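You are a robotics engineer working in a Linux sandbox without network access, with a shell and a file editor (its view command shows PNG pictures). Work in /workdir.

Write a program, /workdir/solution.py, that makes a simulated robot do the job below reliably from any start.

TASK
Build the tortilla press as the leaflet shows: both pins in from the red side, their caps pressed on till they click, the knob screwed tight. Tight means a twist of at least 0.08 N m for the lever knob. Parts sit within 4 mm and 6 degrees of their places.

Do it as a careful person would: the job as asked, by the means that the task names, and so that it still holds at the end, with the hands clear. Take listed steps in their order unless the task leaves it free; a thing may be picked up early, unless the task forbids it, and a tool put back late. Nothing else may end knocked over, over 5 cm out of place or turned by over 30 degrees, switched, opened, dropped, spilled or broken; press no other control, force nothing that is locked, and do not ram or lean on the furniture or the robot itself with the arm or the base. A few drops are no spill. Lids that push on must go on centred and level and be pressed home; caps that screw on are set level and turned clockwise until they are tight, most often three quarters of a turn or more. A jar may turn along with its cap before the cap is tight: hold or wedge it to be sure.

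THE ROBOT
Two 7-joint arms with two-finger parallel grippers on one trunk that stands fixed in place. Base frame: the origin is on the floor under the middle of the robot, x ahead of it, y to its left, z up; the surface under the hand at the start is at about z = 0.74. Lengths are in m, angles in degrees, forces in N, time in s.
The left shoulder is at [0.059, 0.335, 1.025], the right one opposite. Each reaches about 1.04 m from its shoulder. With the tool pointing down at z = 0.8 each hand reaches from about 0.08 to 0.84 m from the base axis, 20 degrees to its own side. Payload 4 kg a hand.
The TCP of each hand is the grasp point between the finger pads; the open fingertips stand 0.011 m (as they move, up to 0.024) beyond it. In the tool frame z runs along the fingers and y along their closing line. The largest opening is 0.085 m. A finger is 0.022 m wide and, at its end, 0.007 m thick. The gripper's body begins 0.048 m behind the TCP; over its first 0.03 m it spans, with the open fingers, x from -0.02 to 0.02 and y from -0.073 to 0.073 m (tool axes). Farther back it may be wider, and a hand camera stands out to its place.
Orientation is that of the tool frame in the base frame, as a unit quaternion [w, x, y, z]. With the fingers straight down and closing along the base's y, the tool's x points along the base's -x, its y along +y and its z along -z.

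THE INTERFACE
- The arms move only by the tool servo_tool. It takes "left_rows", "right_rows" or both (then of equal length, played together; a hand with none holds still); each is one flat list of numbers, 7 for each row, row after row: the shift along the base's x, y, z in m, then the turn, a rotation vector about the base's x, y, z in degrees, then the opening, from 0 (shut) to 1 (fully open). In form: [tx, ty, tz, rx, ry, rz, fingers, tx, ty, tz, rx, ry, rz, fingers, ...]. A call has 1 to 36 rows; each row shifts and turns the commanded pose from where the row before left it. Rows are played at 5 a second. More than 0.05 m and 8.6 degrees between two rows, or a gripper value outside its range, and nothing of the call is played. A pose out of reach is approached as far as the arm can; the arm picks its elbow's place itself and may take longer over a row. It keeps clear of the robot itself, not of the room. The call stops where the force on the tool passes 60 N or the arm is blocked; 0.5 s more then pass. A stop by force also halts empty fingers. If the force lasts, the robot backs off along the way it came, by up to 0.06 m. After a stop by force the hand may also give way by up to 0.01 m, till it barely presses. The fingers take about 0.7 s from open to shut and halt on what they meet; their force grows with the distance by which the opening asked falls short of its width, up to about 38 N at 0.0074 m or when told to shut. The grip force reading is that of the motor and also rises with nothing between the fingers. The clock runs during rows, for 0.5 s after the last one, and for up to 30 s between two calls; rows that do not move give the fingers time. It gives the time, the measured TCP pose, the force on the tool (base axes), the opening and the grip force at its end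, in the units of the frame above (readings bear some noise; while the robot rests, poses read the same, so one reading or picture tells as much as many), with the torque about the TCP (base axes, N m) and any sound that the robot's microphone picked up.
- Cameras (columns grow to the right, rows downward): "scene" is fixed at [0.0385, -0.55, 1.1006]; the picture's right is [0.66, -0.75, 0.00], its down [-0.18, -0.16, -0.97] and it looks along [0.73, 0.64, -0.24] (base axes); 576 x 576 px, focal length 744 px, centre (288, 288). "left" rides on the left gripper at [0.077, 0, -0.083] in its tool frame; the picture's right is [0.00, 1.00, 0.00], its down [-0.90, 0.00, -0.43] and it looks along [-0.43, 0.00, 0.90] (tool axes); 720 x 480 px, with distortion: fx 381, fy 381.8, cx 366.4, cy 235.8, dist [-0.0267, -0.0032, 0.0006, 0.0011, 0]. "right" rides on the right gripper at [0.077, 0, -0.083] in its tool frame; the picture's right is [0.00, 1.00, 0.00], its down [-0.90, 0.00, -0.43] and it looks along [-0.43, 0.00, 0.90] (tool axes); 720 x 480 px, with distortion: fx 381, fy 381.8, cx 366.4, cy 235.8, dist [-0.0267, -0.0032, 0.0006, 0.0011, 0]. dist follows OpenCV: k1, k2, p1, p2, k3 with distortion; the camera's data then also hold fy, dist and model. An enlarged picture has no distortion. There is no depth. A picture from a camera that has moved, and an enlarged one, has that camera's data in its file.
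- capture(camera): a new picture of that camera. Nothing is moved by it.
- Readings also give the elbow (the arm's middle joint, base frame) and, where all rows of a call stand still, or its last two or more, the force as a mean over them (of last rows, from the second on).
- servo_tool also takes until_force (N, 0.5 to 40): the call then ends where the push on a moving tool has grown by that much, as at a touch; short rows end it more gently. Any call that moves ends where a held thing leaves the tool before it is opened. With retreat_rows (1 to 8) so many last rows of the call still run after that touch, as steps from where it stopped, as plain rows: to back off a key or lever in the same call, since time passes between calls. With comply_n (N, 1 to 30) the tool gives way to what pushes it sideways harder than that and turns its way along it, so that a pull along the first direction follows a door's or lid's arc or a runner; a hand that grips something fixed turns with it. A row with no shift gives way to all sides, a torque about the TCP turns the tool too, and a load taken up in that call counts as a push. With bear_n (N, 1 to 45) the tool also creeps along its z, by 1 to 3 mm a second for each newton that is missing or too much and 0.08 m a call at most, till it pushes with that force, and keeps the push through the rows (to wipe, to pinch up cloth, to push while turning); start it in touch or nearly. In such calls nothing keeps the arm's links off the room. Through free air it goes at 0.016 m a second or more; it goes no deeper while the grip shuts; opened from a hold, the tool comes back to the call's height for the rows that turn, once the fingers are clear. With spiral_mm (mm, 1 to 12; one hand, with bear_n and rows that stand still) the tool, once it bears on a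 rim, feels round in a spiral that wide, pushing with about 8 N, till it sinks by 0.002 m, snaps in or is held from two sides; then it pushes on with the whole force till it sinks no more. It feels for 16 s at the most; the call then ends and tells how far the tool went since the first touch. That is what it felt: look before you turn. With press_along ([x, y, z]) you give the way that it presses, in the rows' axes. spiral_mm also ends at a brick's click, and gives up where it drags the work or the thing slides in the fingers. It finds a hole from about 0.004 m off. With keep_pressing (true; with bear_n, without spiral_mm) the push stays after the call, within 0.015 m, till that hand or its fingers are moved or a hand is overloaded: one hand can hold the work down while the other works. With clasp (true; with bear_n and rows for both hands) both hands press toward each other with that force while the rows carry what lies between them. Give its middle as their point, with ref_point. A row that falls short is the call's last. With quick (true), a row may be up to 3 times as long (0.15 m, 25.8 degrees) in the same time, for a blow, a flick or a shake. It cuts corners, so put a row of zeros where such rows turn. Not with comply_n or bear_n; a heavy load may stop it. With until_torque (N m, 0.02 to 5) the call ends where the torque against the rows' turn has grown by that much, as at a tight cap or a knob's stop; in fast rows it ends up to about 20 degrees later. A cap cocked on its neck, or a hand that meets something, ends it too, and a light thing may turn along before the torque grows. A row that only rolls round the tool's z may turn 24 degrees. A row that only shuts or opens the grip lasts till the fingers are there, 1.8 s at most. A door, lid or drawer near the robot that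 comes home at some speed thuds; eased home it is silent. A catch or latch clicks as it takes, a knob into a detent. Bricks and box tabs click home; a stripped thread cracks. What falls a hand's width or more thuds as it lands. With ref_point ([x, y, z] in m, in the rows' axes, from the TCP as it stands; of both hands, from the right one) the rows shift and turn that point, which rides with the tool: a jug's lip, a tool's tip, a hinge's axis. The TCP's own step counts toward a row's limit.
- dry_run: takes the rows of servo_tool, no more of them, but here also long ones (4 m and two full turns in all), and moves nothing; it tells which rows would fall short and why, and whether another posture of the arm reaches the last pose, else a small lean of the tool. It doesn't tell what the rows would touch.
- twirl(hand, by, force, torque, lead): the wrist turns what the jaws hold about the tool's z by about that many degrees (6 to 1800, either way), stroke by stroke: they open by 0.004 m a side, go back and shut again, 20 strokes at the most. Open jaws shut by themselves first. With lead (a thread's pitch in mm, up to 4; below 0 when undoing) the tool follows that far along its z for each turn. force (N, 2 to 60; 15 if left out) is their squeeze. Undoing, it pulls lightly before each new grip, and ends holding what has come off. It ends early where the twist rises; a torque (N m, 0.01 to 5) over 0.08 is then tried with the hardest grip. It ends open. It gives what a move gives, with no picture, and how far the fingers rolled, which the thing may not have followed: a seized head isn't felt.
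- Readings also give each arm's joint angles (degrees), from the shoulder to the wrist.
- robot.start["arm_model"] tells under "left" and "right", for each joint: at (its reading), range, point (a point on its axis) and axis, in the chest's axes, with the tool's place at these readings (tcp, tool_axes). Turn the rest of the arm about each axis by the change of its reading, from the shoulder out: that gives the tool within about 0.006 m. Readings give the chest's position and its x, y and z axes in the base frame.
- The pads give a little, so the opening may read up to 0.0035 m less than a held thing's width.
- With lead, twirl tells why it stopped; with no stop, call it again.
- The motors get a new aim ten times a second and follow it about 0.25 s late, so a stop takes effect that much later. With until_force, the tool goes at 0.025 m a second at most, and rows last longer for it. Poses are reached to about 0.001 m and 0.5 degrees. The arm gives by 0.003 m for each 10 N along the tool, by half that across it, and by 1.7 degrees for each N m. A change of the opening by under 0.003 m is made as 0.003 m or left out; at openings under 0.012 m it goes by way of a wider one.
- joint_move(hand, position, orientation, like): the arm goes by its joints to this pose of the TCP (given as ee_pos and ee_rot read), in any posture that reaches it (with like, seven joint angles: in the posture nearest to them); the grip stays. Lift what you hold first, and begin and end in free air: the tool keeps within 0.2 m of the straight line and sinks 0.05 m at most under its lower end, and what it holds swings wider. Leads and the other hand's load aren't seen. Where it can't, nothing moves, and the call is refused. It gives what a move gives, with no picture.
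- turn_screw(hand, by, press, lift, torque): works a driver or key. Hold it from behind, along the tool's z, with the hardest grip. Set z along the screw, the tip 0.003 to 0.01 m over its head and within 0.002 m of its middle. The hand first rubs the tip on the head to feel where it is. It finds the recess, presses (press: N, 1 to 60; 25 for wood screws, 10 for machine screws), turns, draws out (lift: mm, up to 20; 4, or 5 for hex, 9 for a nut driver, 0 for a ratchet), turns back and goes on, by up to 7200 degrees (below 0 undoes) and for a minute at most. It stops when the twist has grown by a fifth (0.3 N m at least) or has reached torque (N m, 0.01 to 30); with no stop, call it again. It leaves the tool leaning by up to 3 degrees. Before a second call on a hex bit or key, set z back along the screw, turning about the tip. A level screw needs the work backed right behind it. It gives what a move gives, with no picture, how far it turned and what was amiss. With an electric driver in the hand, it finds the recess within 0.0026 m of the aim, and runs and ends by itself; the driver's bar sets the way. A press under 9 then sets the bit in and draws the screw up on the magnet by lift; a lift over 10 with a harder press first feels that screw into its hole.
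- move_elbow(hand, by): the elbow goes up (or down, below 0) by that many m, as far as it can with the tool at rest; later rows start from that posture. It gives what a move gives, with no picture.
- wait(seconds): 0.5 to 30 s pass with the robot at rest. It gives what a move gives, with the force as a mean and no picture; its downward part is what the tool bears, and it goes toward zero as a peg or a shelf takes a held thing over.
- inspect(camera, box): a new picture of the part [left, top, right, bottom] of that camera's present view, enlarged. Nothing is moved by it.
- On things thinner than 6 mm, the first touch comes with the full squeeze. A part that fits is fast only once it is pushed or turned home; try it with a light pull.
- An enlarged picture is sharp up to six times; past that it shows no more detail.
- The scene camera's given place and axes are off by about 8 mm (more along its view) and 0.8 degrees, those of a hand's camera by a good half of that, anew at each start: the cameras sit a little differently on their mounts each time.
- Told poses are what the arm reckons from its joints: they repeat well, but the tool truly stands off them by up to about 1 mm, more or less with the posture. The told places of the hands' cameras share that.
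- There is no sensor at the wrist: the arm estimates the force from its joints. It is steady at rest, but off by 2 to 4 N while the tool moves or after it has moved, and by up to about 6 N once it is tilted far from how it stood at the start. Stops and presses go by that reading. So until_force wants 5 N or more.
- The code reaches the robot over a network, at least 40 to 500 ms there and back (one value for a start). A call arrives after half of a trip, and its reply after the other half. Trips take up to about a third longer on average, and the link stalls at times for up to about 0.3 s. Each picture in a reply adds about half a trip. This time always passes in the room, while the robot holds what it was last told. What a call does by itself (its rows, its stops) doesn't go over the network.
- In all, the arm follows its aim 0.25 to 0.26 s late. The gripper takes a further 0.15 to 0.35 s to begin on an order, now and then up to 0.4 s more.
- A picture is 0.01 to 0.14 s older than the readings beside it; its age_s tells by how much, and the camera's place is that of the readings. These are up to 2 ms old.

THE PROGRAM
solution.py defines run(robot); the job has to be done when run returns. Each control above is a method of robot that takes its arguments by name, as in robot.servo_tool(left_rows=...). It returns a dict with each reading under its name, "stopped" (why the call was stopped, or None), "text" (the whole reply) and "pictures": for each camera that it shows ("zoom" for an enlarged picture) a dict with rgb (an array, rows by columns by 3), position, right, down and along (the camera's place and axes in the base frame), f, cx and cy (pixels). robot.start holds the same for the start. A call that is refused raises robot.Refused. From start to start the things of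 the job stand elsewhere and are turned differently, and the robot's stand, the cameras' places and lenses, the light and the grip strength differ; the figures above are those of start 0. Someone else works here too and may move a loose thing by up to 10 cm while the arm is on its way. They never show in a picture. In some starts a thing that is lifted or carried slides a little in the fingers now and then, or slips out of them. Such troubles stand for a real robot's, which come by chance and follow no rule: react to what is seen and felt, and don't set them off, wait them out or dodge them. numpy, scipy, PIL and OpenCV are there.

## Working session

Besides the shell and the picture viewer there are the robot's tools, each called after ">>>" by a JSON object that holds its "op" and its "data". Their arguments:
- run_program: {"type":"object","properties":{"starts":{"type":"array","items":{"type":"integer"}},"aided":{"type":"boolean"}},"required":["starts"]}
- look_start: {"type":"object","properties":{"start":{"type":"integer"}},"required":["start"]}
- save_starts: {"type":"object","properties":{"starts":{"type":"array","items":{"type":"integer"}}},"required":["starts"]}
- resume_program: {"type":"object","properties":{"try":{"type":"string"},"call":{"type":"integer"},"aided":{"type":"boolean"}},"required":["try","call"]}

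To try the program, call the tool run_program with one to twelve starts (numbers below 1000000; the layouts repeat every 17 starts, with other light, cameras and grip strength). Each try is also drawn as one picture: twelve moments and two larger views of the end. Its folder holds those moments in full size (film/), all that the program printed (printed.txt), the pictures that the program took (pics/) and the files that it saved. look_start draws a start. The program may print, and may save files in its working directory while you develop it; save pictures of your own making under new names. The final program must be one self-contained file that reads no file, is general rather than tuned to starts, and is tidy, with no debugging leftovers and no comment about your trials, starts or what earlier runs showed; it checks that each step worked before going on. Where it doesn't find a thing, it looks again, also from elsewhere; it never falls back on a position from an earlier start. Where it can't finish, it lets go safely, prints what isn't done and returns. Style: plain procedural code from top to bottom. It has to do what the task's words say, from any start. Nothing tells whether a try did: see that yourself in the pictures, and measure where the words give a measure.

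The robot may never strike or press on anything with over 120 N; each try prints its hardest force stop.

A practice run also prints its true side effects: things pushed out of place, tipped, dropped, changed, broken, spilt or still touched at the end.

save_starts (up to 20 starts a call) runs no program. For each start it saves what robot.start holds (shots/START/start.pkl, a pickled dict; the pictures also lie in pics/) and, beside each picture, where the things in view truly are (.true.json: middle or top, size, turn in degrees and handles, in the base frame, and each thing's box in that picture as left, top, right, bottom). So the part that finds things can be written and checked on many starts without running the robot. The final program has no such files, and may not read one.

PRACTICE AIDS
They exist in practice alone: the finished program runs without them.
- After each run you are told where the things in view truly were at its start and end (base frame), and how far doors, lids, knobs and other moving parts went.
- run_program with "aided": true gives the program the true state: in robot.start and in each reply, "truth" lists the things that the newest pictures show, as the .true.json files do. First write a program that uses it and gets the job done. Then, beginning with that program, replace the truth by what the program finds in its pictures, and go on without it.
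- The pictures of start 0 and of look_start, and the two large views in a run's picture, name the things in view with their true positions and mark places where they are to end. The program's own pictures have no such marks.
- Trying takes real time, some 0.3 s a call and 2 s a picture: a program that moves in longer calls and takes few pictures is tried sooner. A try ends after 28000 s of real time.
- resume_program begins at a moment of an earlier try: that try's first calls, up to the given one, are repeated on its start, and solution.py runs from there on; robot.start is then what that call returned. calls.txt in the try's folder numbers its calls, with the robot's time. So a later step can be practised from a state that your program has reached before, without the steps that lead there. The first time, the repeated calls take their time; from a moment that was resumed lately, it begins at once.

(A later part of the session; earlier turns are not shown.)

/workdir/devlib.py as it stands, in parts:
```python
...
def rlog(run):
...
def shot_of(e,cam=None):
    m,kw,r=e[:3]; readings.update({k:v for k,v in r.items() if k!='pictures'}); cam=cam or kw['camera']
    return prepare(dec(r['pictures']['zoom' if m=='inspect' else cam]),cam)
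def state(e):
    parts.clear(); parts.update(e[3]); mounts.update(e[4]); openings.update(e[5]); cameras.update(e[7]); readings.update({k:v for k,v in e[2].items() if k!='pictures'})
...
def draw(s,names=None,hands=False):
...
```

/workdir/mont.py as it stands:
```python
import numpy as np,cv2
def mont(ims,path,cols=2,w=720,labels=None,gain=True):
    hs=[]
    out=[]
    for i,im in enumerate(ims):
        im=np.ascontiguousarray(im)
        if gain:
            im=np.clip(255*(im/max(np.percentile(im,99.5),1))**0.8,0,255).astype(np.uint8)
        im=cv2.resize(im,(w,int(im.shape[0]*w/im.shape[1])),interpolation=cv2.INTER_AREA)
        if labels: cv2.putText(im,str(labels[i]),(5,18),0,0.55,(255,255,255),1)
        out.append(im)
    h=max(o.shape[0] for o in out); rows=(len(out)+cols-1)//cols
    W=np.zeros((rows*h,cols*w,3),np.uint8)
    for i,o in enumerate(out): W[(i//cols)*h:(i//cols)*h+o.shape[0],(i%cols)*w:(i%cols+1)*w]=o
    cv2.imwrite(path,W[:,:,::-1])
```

```bash
cd /workdir && f=runs/013_start2/dev.txt; grep -n "== mount" $f; awk '/== mount short post 2/,/== mount tall post 1/' $f | grep -v "inspect\|capture" | cut -c1-150 | head -42; echo ....; awk '/== mount cap 1/,0' $f | grep -v "inspect\|capture" | cut -c1-170 | head -75
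```

```text
46:== mount short post 1 after call 32
89:== mount short post 2 after call 60
129:== mount tall post 1 after call 85
169:== mount tall post 2 after call 110
209:== mount plate after call 135
256:== mount pin 1 after call 167
317:== mount cap 1 after call 205
404:    dlog('== mount', name, 'after call', robot.n); _mount(robot, name)
== mount short post 2 after call 60
  [61] 134s r [773.2, -131.4, 861.1] F[1.5, -1.1, 2.4] w52.7 q[29, 49, 15, 81, 10, 16, -31]
    settle holder 0.89 at [680.0, -180.3, 747.6, 0.0, 0.1, 0.2]
    settle short post 2 1.0 at [780.0, -130.1, 770.3, 0.0, 0.1, 0.5]
  [63] 136s r [772.9, -130.1, 857.5] F[1.8, -2.2, 2.9] w52.7
  [64] 138s r [772.4, -130.1, 812.6] F[1.3, -0.2, 1.9] w52.7
    feel left 0.3
    settle holder 0.94 at [679.9, -180.0, 747.5, 0.0, 0.1, -0.0]
    settle short post 2 1.0 at [780.2, -129.8, 769.7, -0.0, 0.2, 0.3]
  [66] 140s r [772.6, -129.9, 812.2] F[1.4, -1.0, 2.9] w52.7
  [67] 142s r [772.5, -129.9, 812.4] F[1.4, -0.9, 3.1] w31.9
  [68] 144s r [773.3, -129.4, 837.1] F[0.8, -0.5, 1.0] w31.9
  [69] 148s r [681.8, 166.4, 848.3] F[2.0, -0.9, 1.7] w31.9 q[59, 63, 26, 53, 9, 42, -57]
  [70] 150s l [614.1, 297.2, 852.2] F[0.5, 2.2, 1.2] w85.3
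    settle base 0.96 at [710.3, 69.6, 773.4, -0.1, 0.1, -0.0]
    settle base 0.97 at [710.3, 69.5, 773.3, -0.1, 0.1, -0.0]
    settle short post 2 0.98 inhand [0.6, -0.0, -0.3, 0.2, 0.2, -0.2]
  [74] 153s r [682.0, 167.5, 849.7] F[1.2, -1.0, 2.1] w31.9
  [75] 154s r [680.4, 167.7, 835.9] F[2.1, -1.7, 2.2] w31.9
  [76] 156s r [682.1, 168.1, 835.6] F[1.8, -2.2, 1.4] w31.9
  [77] 157s r [680.6, 168.0, 836.1] F[2.6, -2.0, 1.4] w31.9
    settle base 0.98 at [710.4, 69.3, 773.3, -0.1, 0.1, -0.0]
    settle short post 2 0.98 inhand [0.6, 0.1, 0.1, 0.2, 0.1, -0.7]
  [80] 159s r [681.6, 167.3, 836.2] F[1.6, -1.0, 1.5] w31.9
  [81] 160s r [681.6, 167.3, 836.0] F[1.5, -1.0, 1.5] w31.9
  [82] 162s r [681.5, 168.0, 816.3] F[0.4, -1.4, 6.9] w31.9
    feel left 1.9
  [83] 164s r [681.4, 167.9, 814.1] F[2.0, -1.0, 2.1] w48.7
  [84] 165s r [674.0, 167.7, 857.6] F[1.4, -1.4, 1.7] w48.7
    settle base 0.96 at [710.3, 69.4, 773.3, -0.0, 0.1, 0.0]
    settle base 0.96 at [710.3, 69.4, 773.3, -0.0, 0.1, 0.0]
    settle short post 2 1.0 off [-0.2, 1.0, 1.0, 0.2, 0.2, 0.4]
== mount tall post 1 after call 85
....
== mount cap 1 after call 205
  [206] 352s r [645.3, 166.8, 915.1] F[2.8, 0.0, 1.7] w40.3
  [207] 358s r [585.4, -241.0, 915.2] F[0.8, -1.0, 1.6] w40.3 q[18, 26, 9, 103, -1, 32, -10]
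  [208] 359s r [584.9, -240.4, 838.5] F[0.6, -2.2, 1.9] w40.3
    settle holder 0.68 at [680.6, -181.1, 747.5, -0.0, 0.3, -0.7]
    settle cap 1 0.7 at [575.1, -241.0, 767.4, 0.2, 90.1, -0.3]
  [210] 361s r [586.2, -240.6, 832.9] F[0.3, -1.7, 1.4] w40.3
  [211] 364s r [585.4, -241.9, 788.1] F[1.2, -1.6, 2.8] w40.3
    feel left 0.9
    settle holder 0.88 at [679.4, -180.2, 747.3, -0.0, 0.2, 0.0]
    settle cap 1 0.9 at [574.9, -241.3, 767.5, -0.3, 89.7, 0.2]
  [213] 365s r [585.3, -241.9, 788.1] F[1.1, -1.7, 2.9] w40.3
  [214] 366s r [585.1, -240.7, 788.8] F[0.8, -1.4, 1.6] w40.3
  [215] 368s r [585.0, -240.8, 788.7] F[0.8, -1.5, 1.6] w20.1
  [216] 369s r [584.9, -241.1, 812.8] F[0.3, -1.5, 1.6] w20.1
  [217] 376s r [785.4, 159.3, 825.4] F[0.9, -1.4, 1.2] w19.5 q[30, 76, 0, 20, -14, 54, -28]
  [218] 376s l [590.4, 296.8, 895.0] F[1.2, 2.2, -1.7] w85.3
  [219] 380s l [741.6, 314.6, 894.7] F[0.5, 1.4, -0.9] w85.3 q[-39, 96, -92, 39, 21, 80, 90]
  [220] 382s l [741.2, 316.1, 853.5] F[4.0, 3.4, -0.8] w85.3
    settle base 0.73 at [715.7, 68.2, 773.0, -0.1, -0.2, 2.7]
    settle base 0.77 at [715.6, 67.2, 773.1, -0.1, -0.2, 2.4]
    settle cap 1 0.9 inhand [-0.0, -0.1, 0.3, 0.2, -0.2, -0.0]
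  [224] 384s r [785.2, 158.8, 825.9] F[0.6, -2.4, 2.3] w19.5
  [225] 386s r [772.7, 159.6, 825.7] F[2.5, -1.3, 1.6] w19.5
  [226] 387s r [773.4, 159.5, 826.8] F[1.3, -0.3, 1.1] w19.5
  [227] 388s r [773.2, 159.6, 826.7] F[1.2, -0.4, 1.1] w19.5
    settle base 0.74 at [715.7, 67.3, 773.3, -0.1, -0.3, 2.4]
    settle cap 1 0.91 inhand [-0.2, -0.2, 0.5, 0.2, 0.3, -0.0]
  [230] 391s r [772.7, 159.4, 826.0] F[1.1, -1.9, 1.7] w19.5
  [231] 392s r [772.0, 159.4, 825.9] F[1.3, -0.8, 0.8] w19.5
  [232] 394s l [741.2, 316.7, 904.2] F[2.6, 2.3, -0.1] w0.0
  [233] 404s l [627.9, 162.0, 902.9] F[0.6, 1.8, -1.7] w0.0 q[59, 49, 37, 129, -25, -47, -23]
  [234] 405s l [627.3, 161.4, 807.7] F[1.8, -0.8, -2.0] w0.0
  [235] 407s l [640.5, 162.3, 808.0] F[1.8, 1.2, -1.6] w0.0
    feel left 0.6
  [236] 408s l [640.5, 162.3, 808.0] F[1.9, 1.2, -1.1] w0.0 r [770.5, 159.0, 826.4] F[1.2, -1.2, 2.4] w19.5
  [237] 409s l [640.4, 162.3, 807.9] F[1.9, 1.1, -1.3] w0.0 r [768.0, 159.4, 825.4] F[1.5, -1.7, 2.6] w19.5
  [238] 410s l [640.5, 162.3, 807.9] F[2.0, 1.3, -1.5] w0.0 r [765.5, 158.4, 825.2] F[1.8, -1.5, 2.1] w19.5
  [239] 411s l [640.5, 162.3, 807.9] F[2.0, 1.3, -1.5] w0.0 r [764.6, 159.3, 826.0] F[1.5, -1.5, 1.3] w19.5
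  [240] 412s l [640.5, 162.3, 807.9] F[2.0, 1.1, -1.5] w0.0 r [762.4, 158.4, 825.9] F[1.5, -2.0, 2.2] w19.5
  [241] 413s l [640.5, 162.2, 807.9] F[2.2, 0.8, -1.5] w0.0 r [760.6, 158.9, 826.1] F[2.3, -2.1, 2.1] w19.5
  [242] 414s l [640.5, 162.3, 808.0] F[2.5, 0.9, -1.7] w0.0 r [758.2, 159.4, 825.6] F[0.3, -1.9, 4.5] w19.5
  [243] 415s l [640.4, 162.4, 807.9] F[2.2, 1.4, -1.5] w0.0 r [756.6, 158.6, 825.6] F[2.1, -0.8, 4.8] w19.5
  [244] 416s l [640.6, 162.3, 808.9] F[0.8, 1.7, -3.0] w0.0 r [754.4, 158.3, 825.7] F[1.6, -0.5, 4.7] w19.5
  [245] 417s l [640.4, 162.3, 808.3] F[-1.4, -0.1, -2.6] w0.0 r [753.9, 158.0, 826.1] F[4.1, 0.8, 4.1] w19.5
  [246] 418s l [640.2, 162.4, 807.9] F[-2.6, 0.2, -2.5] w0.0 r [753.6, 157.6, 826.1] F[6.7, 0.7, 4.6] w19.5
  [247] 419s l [639.9, 162.6, 807.5] F[-3.5, 0.2, -2.2] w0.0 r [752.9, 157.6, 826.0] F[8.5, 0.8, 4.0] w19.5
  [248] 420s l [639.6, 162.4, 807.6] F[-5.9, 1.4, -1.6] w0.0 r [752.6, 157.8, 825.9] F[10.8, 0.6, 4.5] w19.5
  [249] 421s l [638.9, 162.2, 807.8] F[-7.3, 3.1, 0.8] w0.0 r [751.7, 157.2, 826.3] F[13.6, 0.3, 4.5] w19.5
  [250] 422s l [638.9, 161.8, 807.7] F[-7.7, 2.8, 1.7] w0.0 r [751.0, 157.2, 826.4] F[14.6, 0.8, 5.0] w19.5 heard: snap
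  [251] 423s l [639.3, 161.9, 807.8] F[-12.5, 3.3, 2.5] w0.0 r [751.3, 157.4, 826.3] F[17.2, 0.7, 3.9] w19.5
  [252] 424s l [639.1, 162.0, 807.5] F[-14.8, 1.5, 1.1] w0.0 r [751.0, 157.6, 826.4] F[20.6, 1.5, 3.9] w19.5
  [253] 425s l [639.2, 161.8, 807.6] F[-16.8, 0.7, 1.9] w0.0 r [750.9, 157.6, 826.6] F[21.6, 1.2, 4.4] w19.5
  [254] 426s l [639.2, 162.0, 807.7] F[-20.0, 0.5, 0.8] w0.0 r [750.9, 157.4, 826.4] F[24.7, 2.0, 4.4] w20.1
  [255] 427s l [639.2, 162.2, 807.4] F[-21.7, 0.6, 1.3] w0.0 r [751.0, 157.6, 826.3] F[27.2, 1.0, 4.3] w20.1
  [256] 428s l [639.1, 162.1, 807.4] F[-22.1, 3.2, 2.2] w0.0 r [750.8, 157.1, 826.4] F[30.3, 1.4, 4.2] w20.1
  [257] 429s l [639.1, 162.4, 807.6] F[-25.2, 2.2, 2.0] w0.0 r [750.8, 157.1, 826.4] F[32.3, 1.3, 4.4] w20.1
  [258] 430s l [639.2, 162.6, 807.5] F[-29.0, 1.3, 0.9] w0.0 r [750.8, 157.5, 826.3] F[33.5, 1.2, 4.5] w20.1
  [259] 431s l [639.7, 162.2, 807.6] F[-30.0, 0.8, 0.9] w0.0 r [749.5, 157.5, 826.4] F[35.8, 1.6, 3.3] w19.5
  [260] 432s l [639.8, 162.3, 807.7] F[-33.2, 0.9, 0.7] w0.0 r [749.3, 157.4, 826.4] F[38.4, 1.5, 4.2] w19.5
  [261] 433s l [639.8, 162.2, 807.5] F[-34.7, 1.9, 1.0] w0.0 r [749.0, 157.5, 826.3] F[40.0, 1.8, 3.8] w19.5
  [262] 434s l [640.2, 161.9, 808.0] F[-36.6, 1.3, 1.0] w0.0 r [748.8, 158.5, 826.4] F[41.2, 0.9, 3.4] w19.5
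  [263] 435s l [640.3, 161.9, 807.8] F[-34.4, -0.2, 2.3] w0.0 r [748.7, 158.6, 826.4] F[41.9, 1.2, 3.1] w19.5
  [264] 437s l [640.1, 161.6, 809.0] F[1.5, 2.8, -0.3] w0.0 r [748.9, 158.7, 826.3] F[3.9, 0.4, 3.5] w19.5 stops so far: 1 stopped in row 1 (right hand): the arm was bloc
  [265] 439s l [621.5, 158.6, 803.2] F[3.3, 1.6, -1.2] w0.0 r [779.8, 148.3, 832.2] F[-2.3, 0.5, -3.7] w19.5 stops so far: 1
  [266] 440s l [596.5, 157.9, 803.1] F[4.1, -0.1, -2.3] w0.0 stops so far: 1
  [267] 441s r [787.2, 153.6, 831.5] F[-6.6, -8.2, 1.2] w19.5 stops so far: 1
  [268] 443s r [786.5, 158.9, 831.0] F[-3.0, -7.1, 4.8] w19.5 stops so far: 1
  [269] 445s l [596.1, 157.8, 999.8] F[4.3, 2.6, -2.6] w0.0 stops so far: 1
  [270] 451s l [419.7, 499.6, 999.9] F[1.8, 1.0, -2.3] w0.0 q[-44, 1, -4, 124, -32, 36, 63] stops so far: 1
  [271] 452s l [420.4, 500.4, 999.7] F[2.6, 2.0, -0.2] w0.0 stops so far: 1
  [272] 455s r [772.9, 159.6, 838.8] F[2.3, -0.4, -0.5] w19.2 right hand out of reach, approached as far as the arm can: row 3 (row 3: joint 4 at its end (1 is at the sho
Traceback (most recent call last):
  File "solution.py", line 1236, in run
    else: _run(robot)
```

```bash
cd /workdir && f=runs/013_start2/dev.txt; awk '/== mount plate/,/== mount cap 1/' $f | grep -v "inspect\|capture\|holder" | cut -c1-130 | sed -n '11,200p' | grep -v "w85\|w4[0-9]" ; grep " off " $f | head -4
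```

```text
  [145] 254s l [725.7, 315.6, 797.2] F[0.8, 0.9, -1.1] w22.0
  [146] 256s l [725.9, 316.1, 821.1] F[0.7, 1.6, -4.3] w22.0
  [148] 265s l [709.2, 77.8, 914.1] F[-1.8, 1.2, -4.3] w22.0 q[4, 66, -52, 34, 36, 85, 59]
    settle base 0.98 at [709.9, 69.6, 773.8, -0.1, -0.0, -0.1]
    settle base 0.97 at [710.0, 69.6, 773.8, -0.1, -0.1, -0.1]
    settle plate 0.86 inhand [0.3, 1.4, 0.4, -0.3, 0.5, -0.0]
  [155] 277s l [709.1, 74.7, 912.5] F[1.3, 2.3, -4.6] w22.0
  [156] 279s l [709.2, 75.7, 856.8] F[1.4, 1.2, -4.0] w22.0
  [157] 280s l [709.4, 75.9, 857.2] F[1.0, 1.4, -3.8] w22.0
  [158] 281s l [709.6, 75.8, 855.9] F[-0.4, 0.9, -2.8] w22.0
    settle base 0.88 at [710.2, 69.4, 773.7, -0.2, -0.0, -0.2]
    settle plate 0.91 inhand [0.2, 1.6, -0.1, -0.2, 0.3, -0.1]
  [161] 284s l [709.5, 75.5, 856.8] F[0.9, 1.2, -3.5] w22.0
  [162] 286s l [709.4, 74.8, 831.3] F[1.4, 0.1, -2.9] w22.0
    feel left 0.6
  [163] 287s l [709.5, 79.8, 827.6] F[0.9, 0.5, -4.2] w22.0
    feel left 0.4
  [164] 288s l [709.3, 79.8, 823.7] F[1.8, 0.0, -1.1] w22.0
    feel left 1.0
  [165] 290s l [709.4, 79.8, 823.7] F[2.5, -0.7, 1.1] w38.4
  [166] 291s l [709.8, 81.9, 870.4] F[0.2, 4.1, -2.7] w38.4
    settle base 0.89 at [710.4, 69.5, 773.6, -0.1, -0.0, -0.2]
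    settle base 0.89 at [710.4, 69.5, 773.5, -0.1, 0.0, -0.2]
    settle plate 0.92 off [-1.5, -1.2, 0.9, -0.2, 0.7, 0.0]
== mount pin 1 after call 167
  [168] 294s r [624.2, -32.7, 929.7] F[1.4, -1.5, 2.0] w39.7
  [169] 300s r [554.6, -122.1, 929.6] F[2.2, 0.5, 2.8] w39.7 q[53, 28, 17, 130, -52, -32, 16]
  [170] 302s r [555.4, -122.5, 829.0] F[2.3, -1.0, 2.6] w39.7
    settle pin 1 0.88 at [580.3, -120.8, 768.5, 0.0, 89.7, -0.1]
  [172] 304s r [555.2, -120.5, 822.5] F[3.0, -1.8, 4.1] w39.7
  [173] 306s r [555.3, -120.7, 777.8] F[1.6, -0.4, 4.3] w39.7
    feel left 0.4
    settle pin 1 0.85 at [580.5, -120.7, 767.4, -0.3, 89.4, 0.2]
  [175] 308s r [555.2, -120.5, 775.3] F[1.5, 0.0, 3.9] w39.7
  [176] 309s r [554.9, -120.3, 776.2] F[2.0, -0.1, 2.3] w39.7
  [177] 311s r [555.7, -120.8, 776.0] F[2.0, -0.2, 2.6] w39.7
  [178] 312s r [555.5, -120.6, 775.9] F[0.9, -1.2, 2.1] w20.1
  [179] 314s r [555.4, -120.9, 800.2] F[1.5, -1.4, 2.3] w20.1
  [180] 317s r [563.4, 168.1, 816.3] F[1.2, 0.1, 2.9] w19.5 q[68, 59, 8, 82, -101, -42, 50]
    settle base 0.85 at [710.1, 69.6, 773.6, -0.1, -0.0, -0.0]
    settle base 0.81 at [710.2, 69.5, 773.4, -0.1, -0.1, 0.0]
    settle pin 1 0.86 inhand [-2.7, 0.0, -0.5, 0.6, 0.2, 0.0]
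  [187] 329s r [564.1, 166.9, 812.9] F[1.1, 0.1, 3.3] w19.5
  [188] 330s r [576.4, 167.8, 812.8] F[1.1, -0.8, 3.0] w19.5
  [189] 331s r [576.5, 167.8, 813.0] F[1.1, -0.8, 3.0] w19.5
  [190] 332s r [577.3, 166.9, 813.9] F[1.3, -0.6, 2.5] w19.5
    settle base 0.82 at [710.2, 69.4, 773.4, -0.1, -0.1, 0.0]
    settle pin 1 0.85 inhand [-2.7, 0.1, -1.0, 0.5, 0.3, 0.0]
  [193] 335s r [576.5, 167.8, 813.7] F[1.5, -0.7, 2.9] w19.5
  [194] 336s r [577.1, 166.9, 812.5] F[0.9, -0.5, 2.9] w19.5
  [195] 338s r [593.8, 166.9, 813.4] F[1.5, 0.0, 2.8] w19.5
    feel left 0.4
    settle base 0.81 at [710.3, 69.5, 773.4, -0.1, -0.1, -0.0]
  [197] 340s r [610.8, 167.5, 813.4] F[0.4, -1.1, 3.6] w19.5
    feel left 0.5
    settle base 0.83 at [710.3, 69.5, 773.4, -0.1, -0.2, -0.0]
  [199] 342s r [634.4, 167.5, 813.2] F[1.9, -1.0, 3.0] w19.5
    feel left 0.3
    settle base 0.86 at [710.5, 69.4, 773.4, -0.1, -0.2, 0.1]
  [201] 345s r [655.1, 167.4, 813.8] F[0.7, -1.4, 4.1] w19.5
    feel left 0.9
    settle base 0.74 at [711.0, 69.3, 773.3, -0.1, -0.2, 0.2]
  [203] 346s r [655.6, 167.4, 813.4] F[2.2, 1.4, 3.1] w36.3
  [204] 348s r [645.8, 166.0, 854.7] F[2.3, -0.5, 3.0] w36.3
    settle base 0.6 at [709.9, 67.6, 773.6, -0.1, -0.2, -0.4]
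    settle base 0.63 at [714.9, 67.8, 773.2, -0.1, -0.2, 2.0]
    settle base 0.63 at [715.1, 67.6, 773.1, -0.1, -0.2, 1.9]
    settle pin 1 0.97 off [0.1, -2.3, -1.5, -0.5, -0.3, 0.1]
== mount cap 1 after call 205
    settle short post 1 1.0 off [-0.2, 0.6, 0.6, 0.3, 0.3, -0.4]
    settle short post 2 1.0 off [-0.2, 1.0, 1.0, 0.2, 0.2, 0.4]
    settle tall post 1 1.0 off [0.0, -0.1, -0.0, 0.4, 0.2, -1.0]
    settle tall post 2 1.0 off [0.1, -0.3, -0.1, 0.3, 0.2, -0.2]
```

```bash
cd /workdir && cat > v.py <<'E'
"""v.py run n1 n2 ... : pictures at these calls with the model as it stood after being processed"""
from devlib import *
L=rlog(sys.argv[1]); by={e[6]:i for i,e in enumerate(L)}; ims=[]
for n in sys.argv[2:]:
    i=by[int(n)]; j=i+1
    while j<len(L)-1 and L[j][0] in('capture','inspect'): j+=1
    state(L[min(j,len(L)-1)]); s=shot_of(L[i]); ims.append(draw(s))
mont(ims,'pics/m0.png',cols=2,w=720,gain=False,labels=sys.argv[2:])
E
awk '/== mount pin 1/,0' runs/013_start2/dev.txt | grep "inspect\|capture" | tr -d '\n'; python v.py 013 202 205 221 222 228 229
```

```text
  [171] inspect right  [174] capture right  [184] inspect left  [185] capture left  [186] inspect right  [191] inspect left  [192] inspect right  [196] inspect left  [198] inspect left  [200] inspect left  [202] inspect left  [205] inspect left  [209] inspect right  [212] capture right  [221] inspect left  [222] capture left  [223] inspect right  [228] inspect left  [229] inspect right
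```

View /workdir/pics/m0.png

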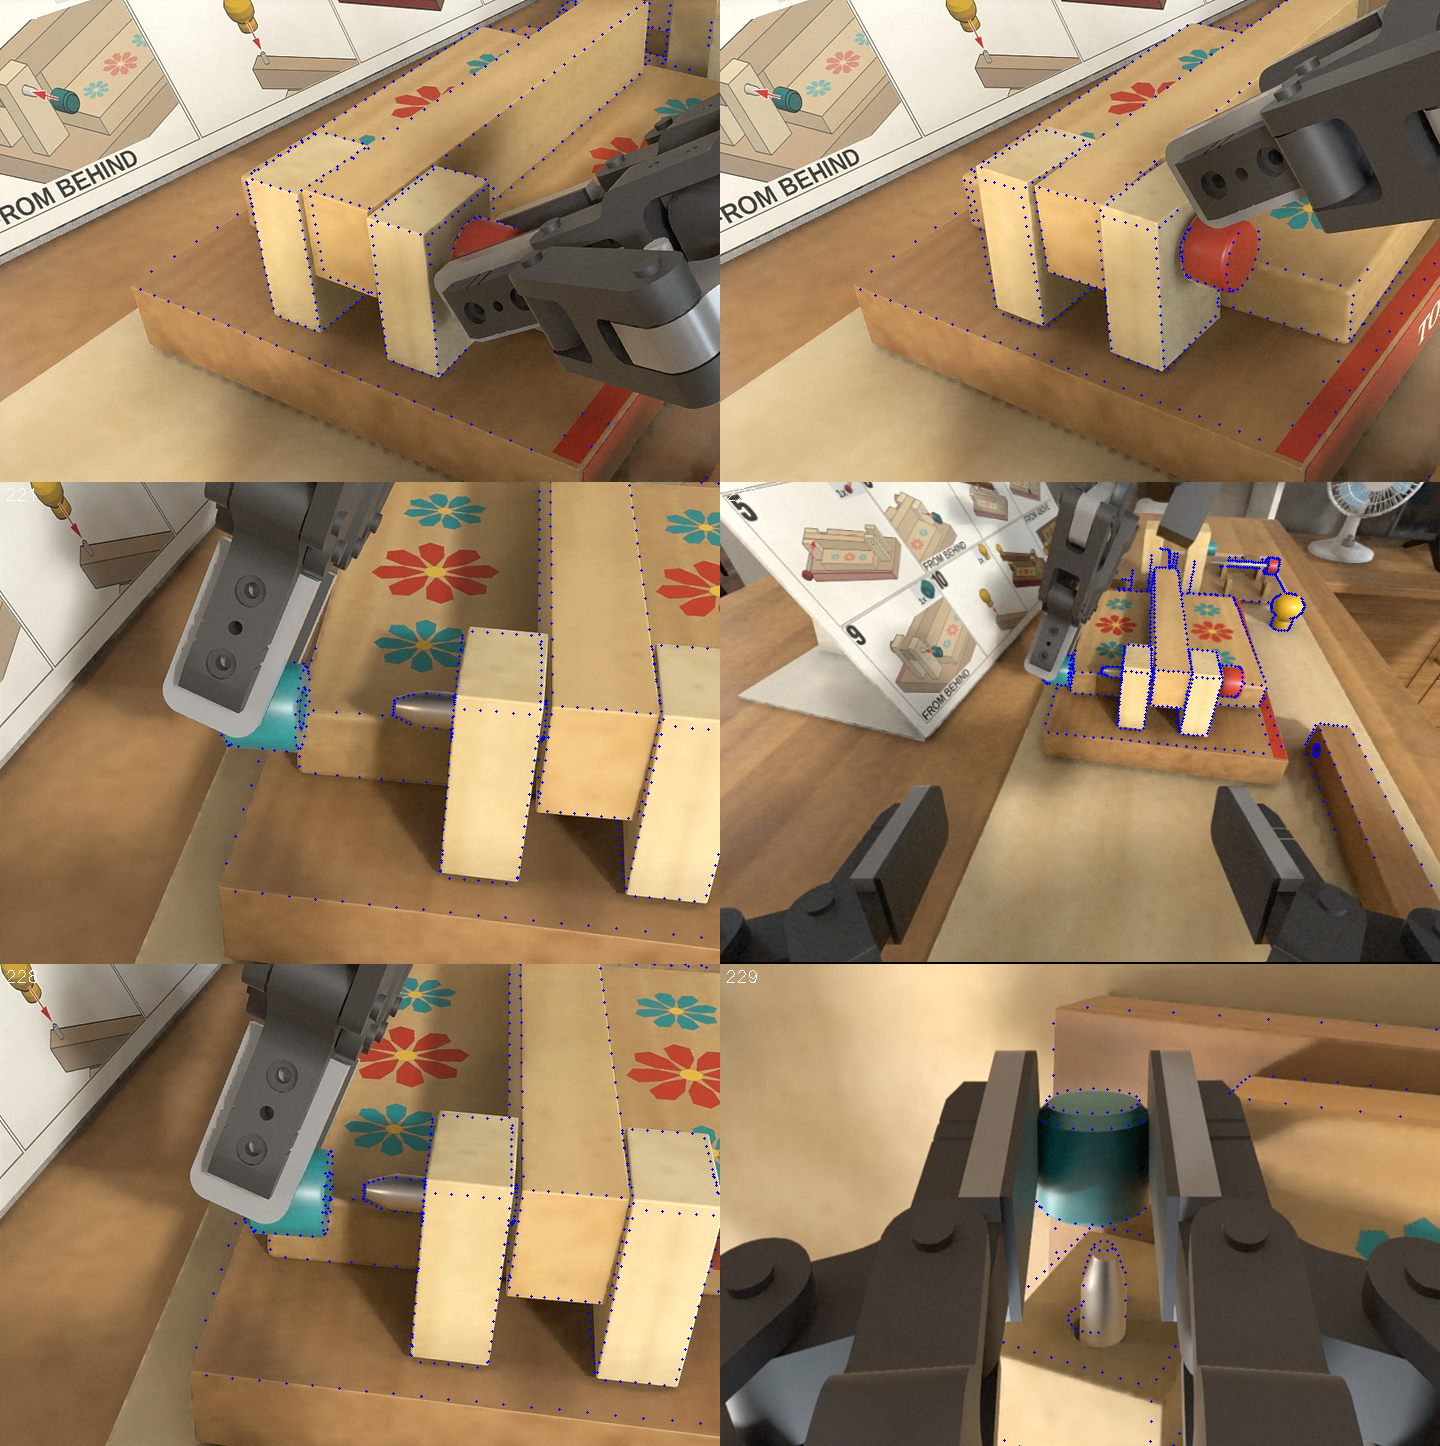

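```bash
cd /workdir && cat > t2.py <<'E'
from devlib import *
L=rlog('013'); by={e[6]:i for i,e in enumerate(L)}; ims=[]
for n in (198,200,202,205):
    state(L[by[197]]); s=shot_of(L[by[n]]); ims.append(draw(s,['base','plate','short post 1','short post 2','tall post 1','tall post 2']))
mont(ims,'pics/m0.png',cols=2,w=720,gain=False)
for n in range(199,205): print(n,L[by[n]][2]['right_ee_rot'],L[by[n]][2]['right_joint angles'],L[by[n]][2]['right_elbow'],L[by[n]][2]['right_ft_torque'])
E
python t2.py
```

```text
199 [0.002, 0.885, 0.004, 0.465] [61.0, 62.9, 7.4, 73.7, -101.2, -39.6, 58.0] [0.2471, -0.0051, 1.2159] [-0.14, 0.77, 0.19]
200 [0.002, 0.885, 0.004, 0.465] [61.0, 62.9, 7.4, 73.7, -101.2, -39.6, 58.0] [0.2471, -0.0051, 1.2159] [-0.14, 0.77, 0.19]
201 [-0.003, 0.885, 0.006, 0.466] [59.0, 63.8, 7.2, 71.4, -100.8, -38.3, 59.5] [0.2589, -0.009, 1.2102] [0.0, 0.84, -0.02]
202 [-0.003, 0.885, 0.006, 0.466] [59.0, 63.8, 7.2, 71.4, -100.8, -38.3, 59.5] [0.2589, -0.009, 1.2102] [0.0, 0.84, -0.02]
203 [-0.004, 0.885, 0.006, 0.466] [59.0, 63.8, 7.3, 71.5, -100.6, -38.1, 59.3] [0.2589, -0.009, 1.2102] [0.04, 0.91, 0.0]
204 [-0.002, 0.884, 0.006, 0.467] [58.9, 59.0, 5.5, 73.4, -102.6, -40.3, 63.3] [0.251, -0.0241, 1.2409] [-0.04, 0.82, 0.04]
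```

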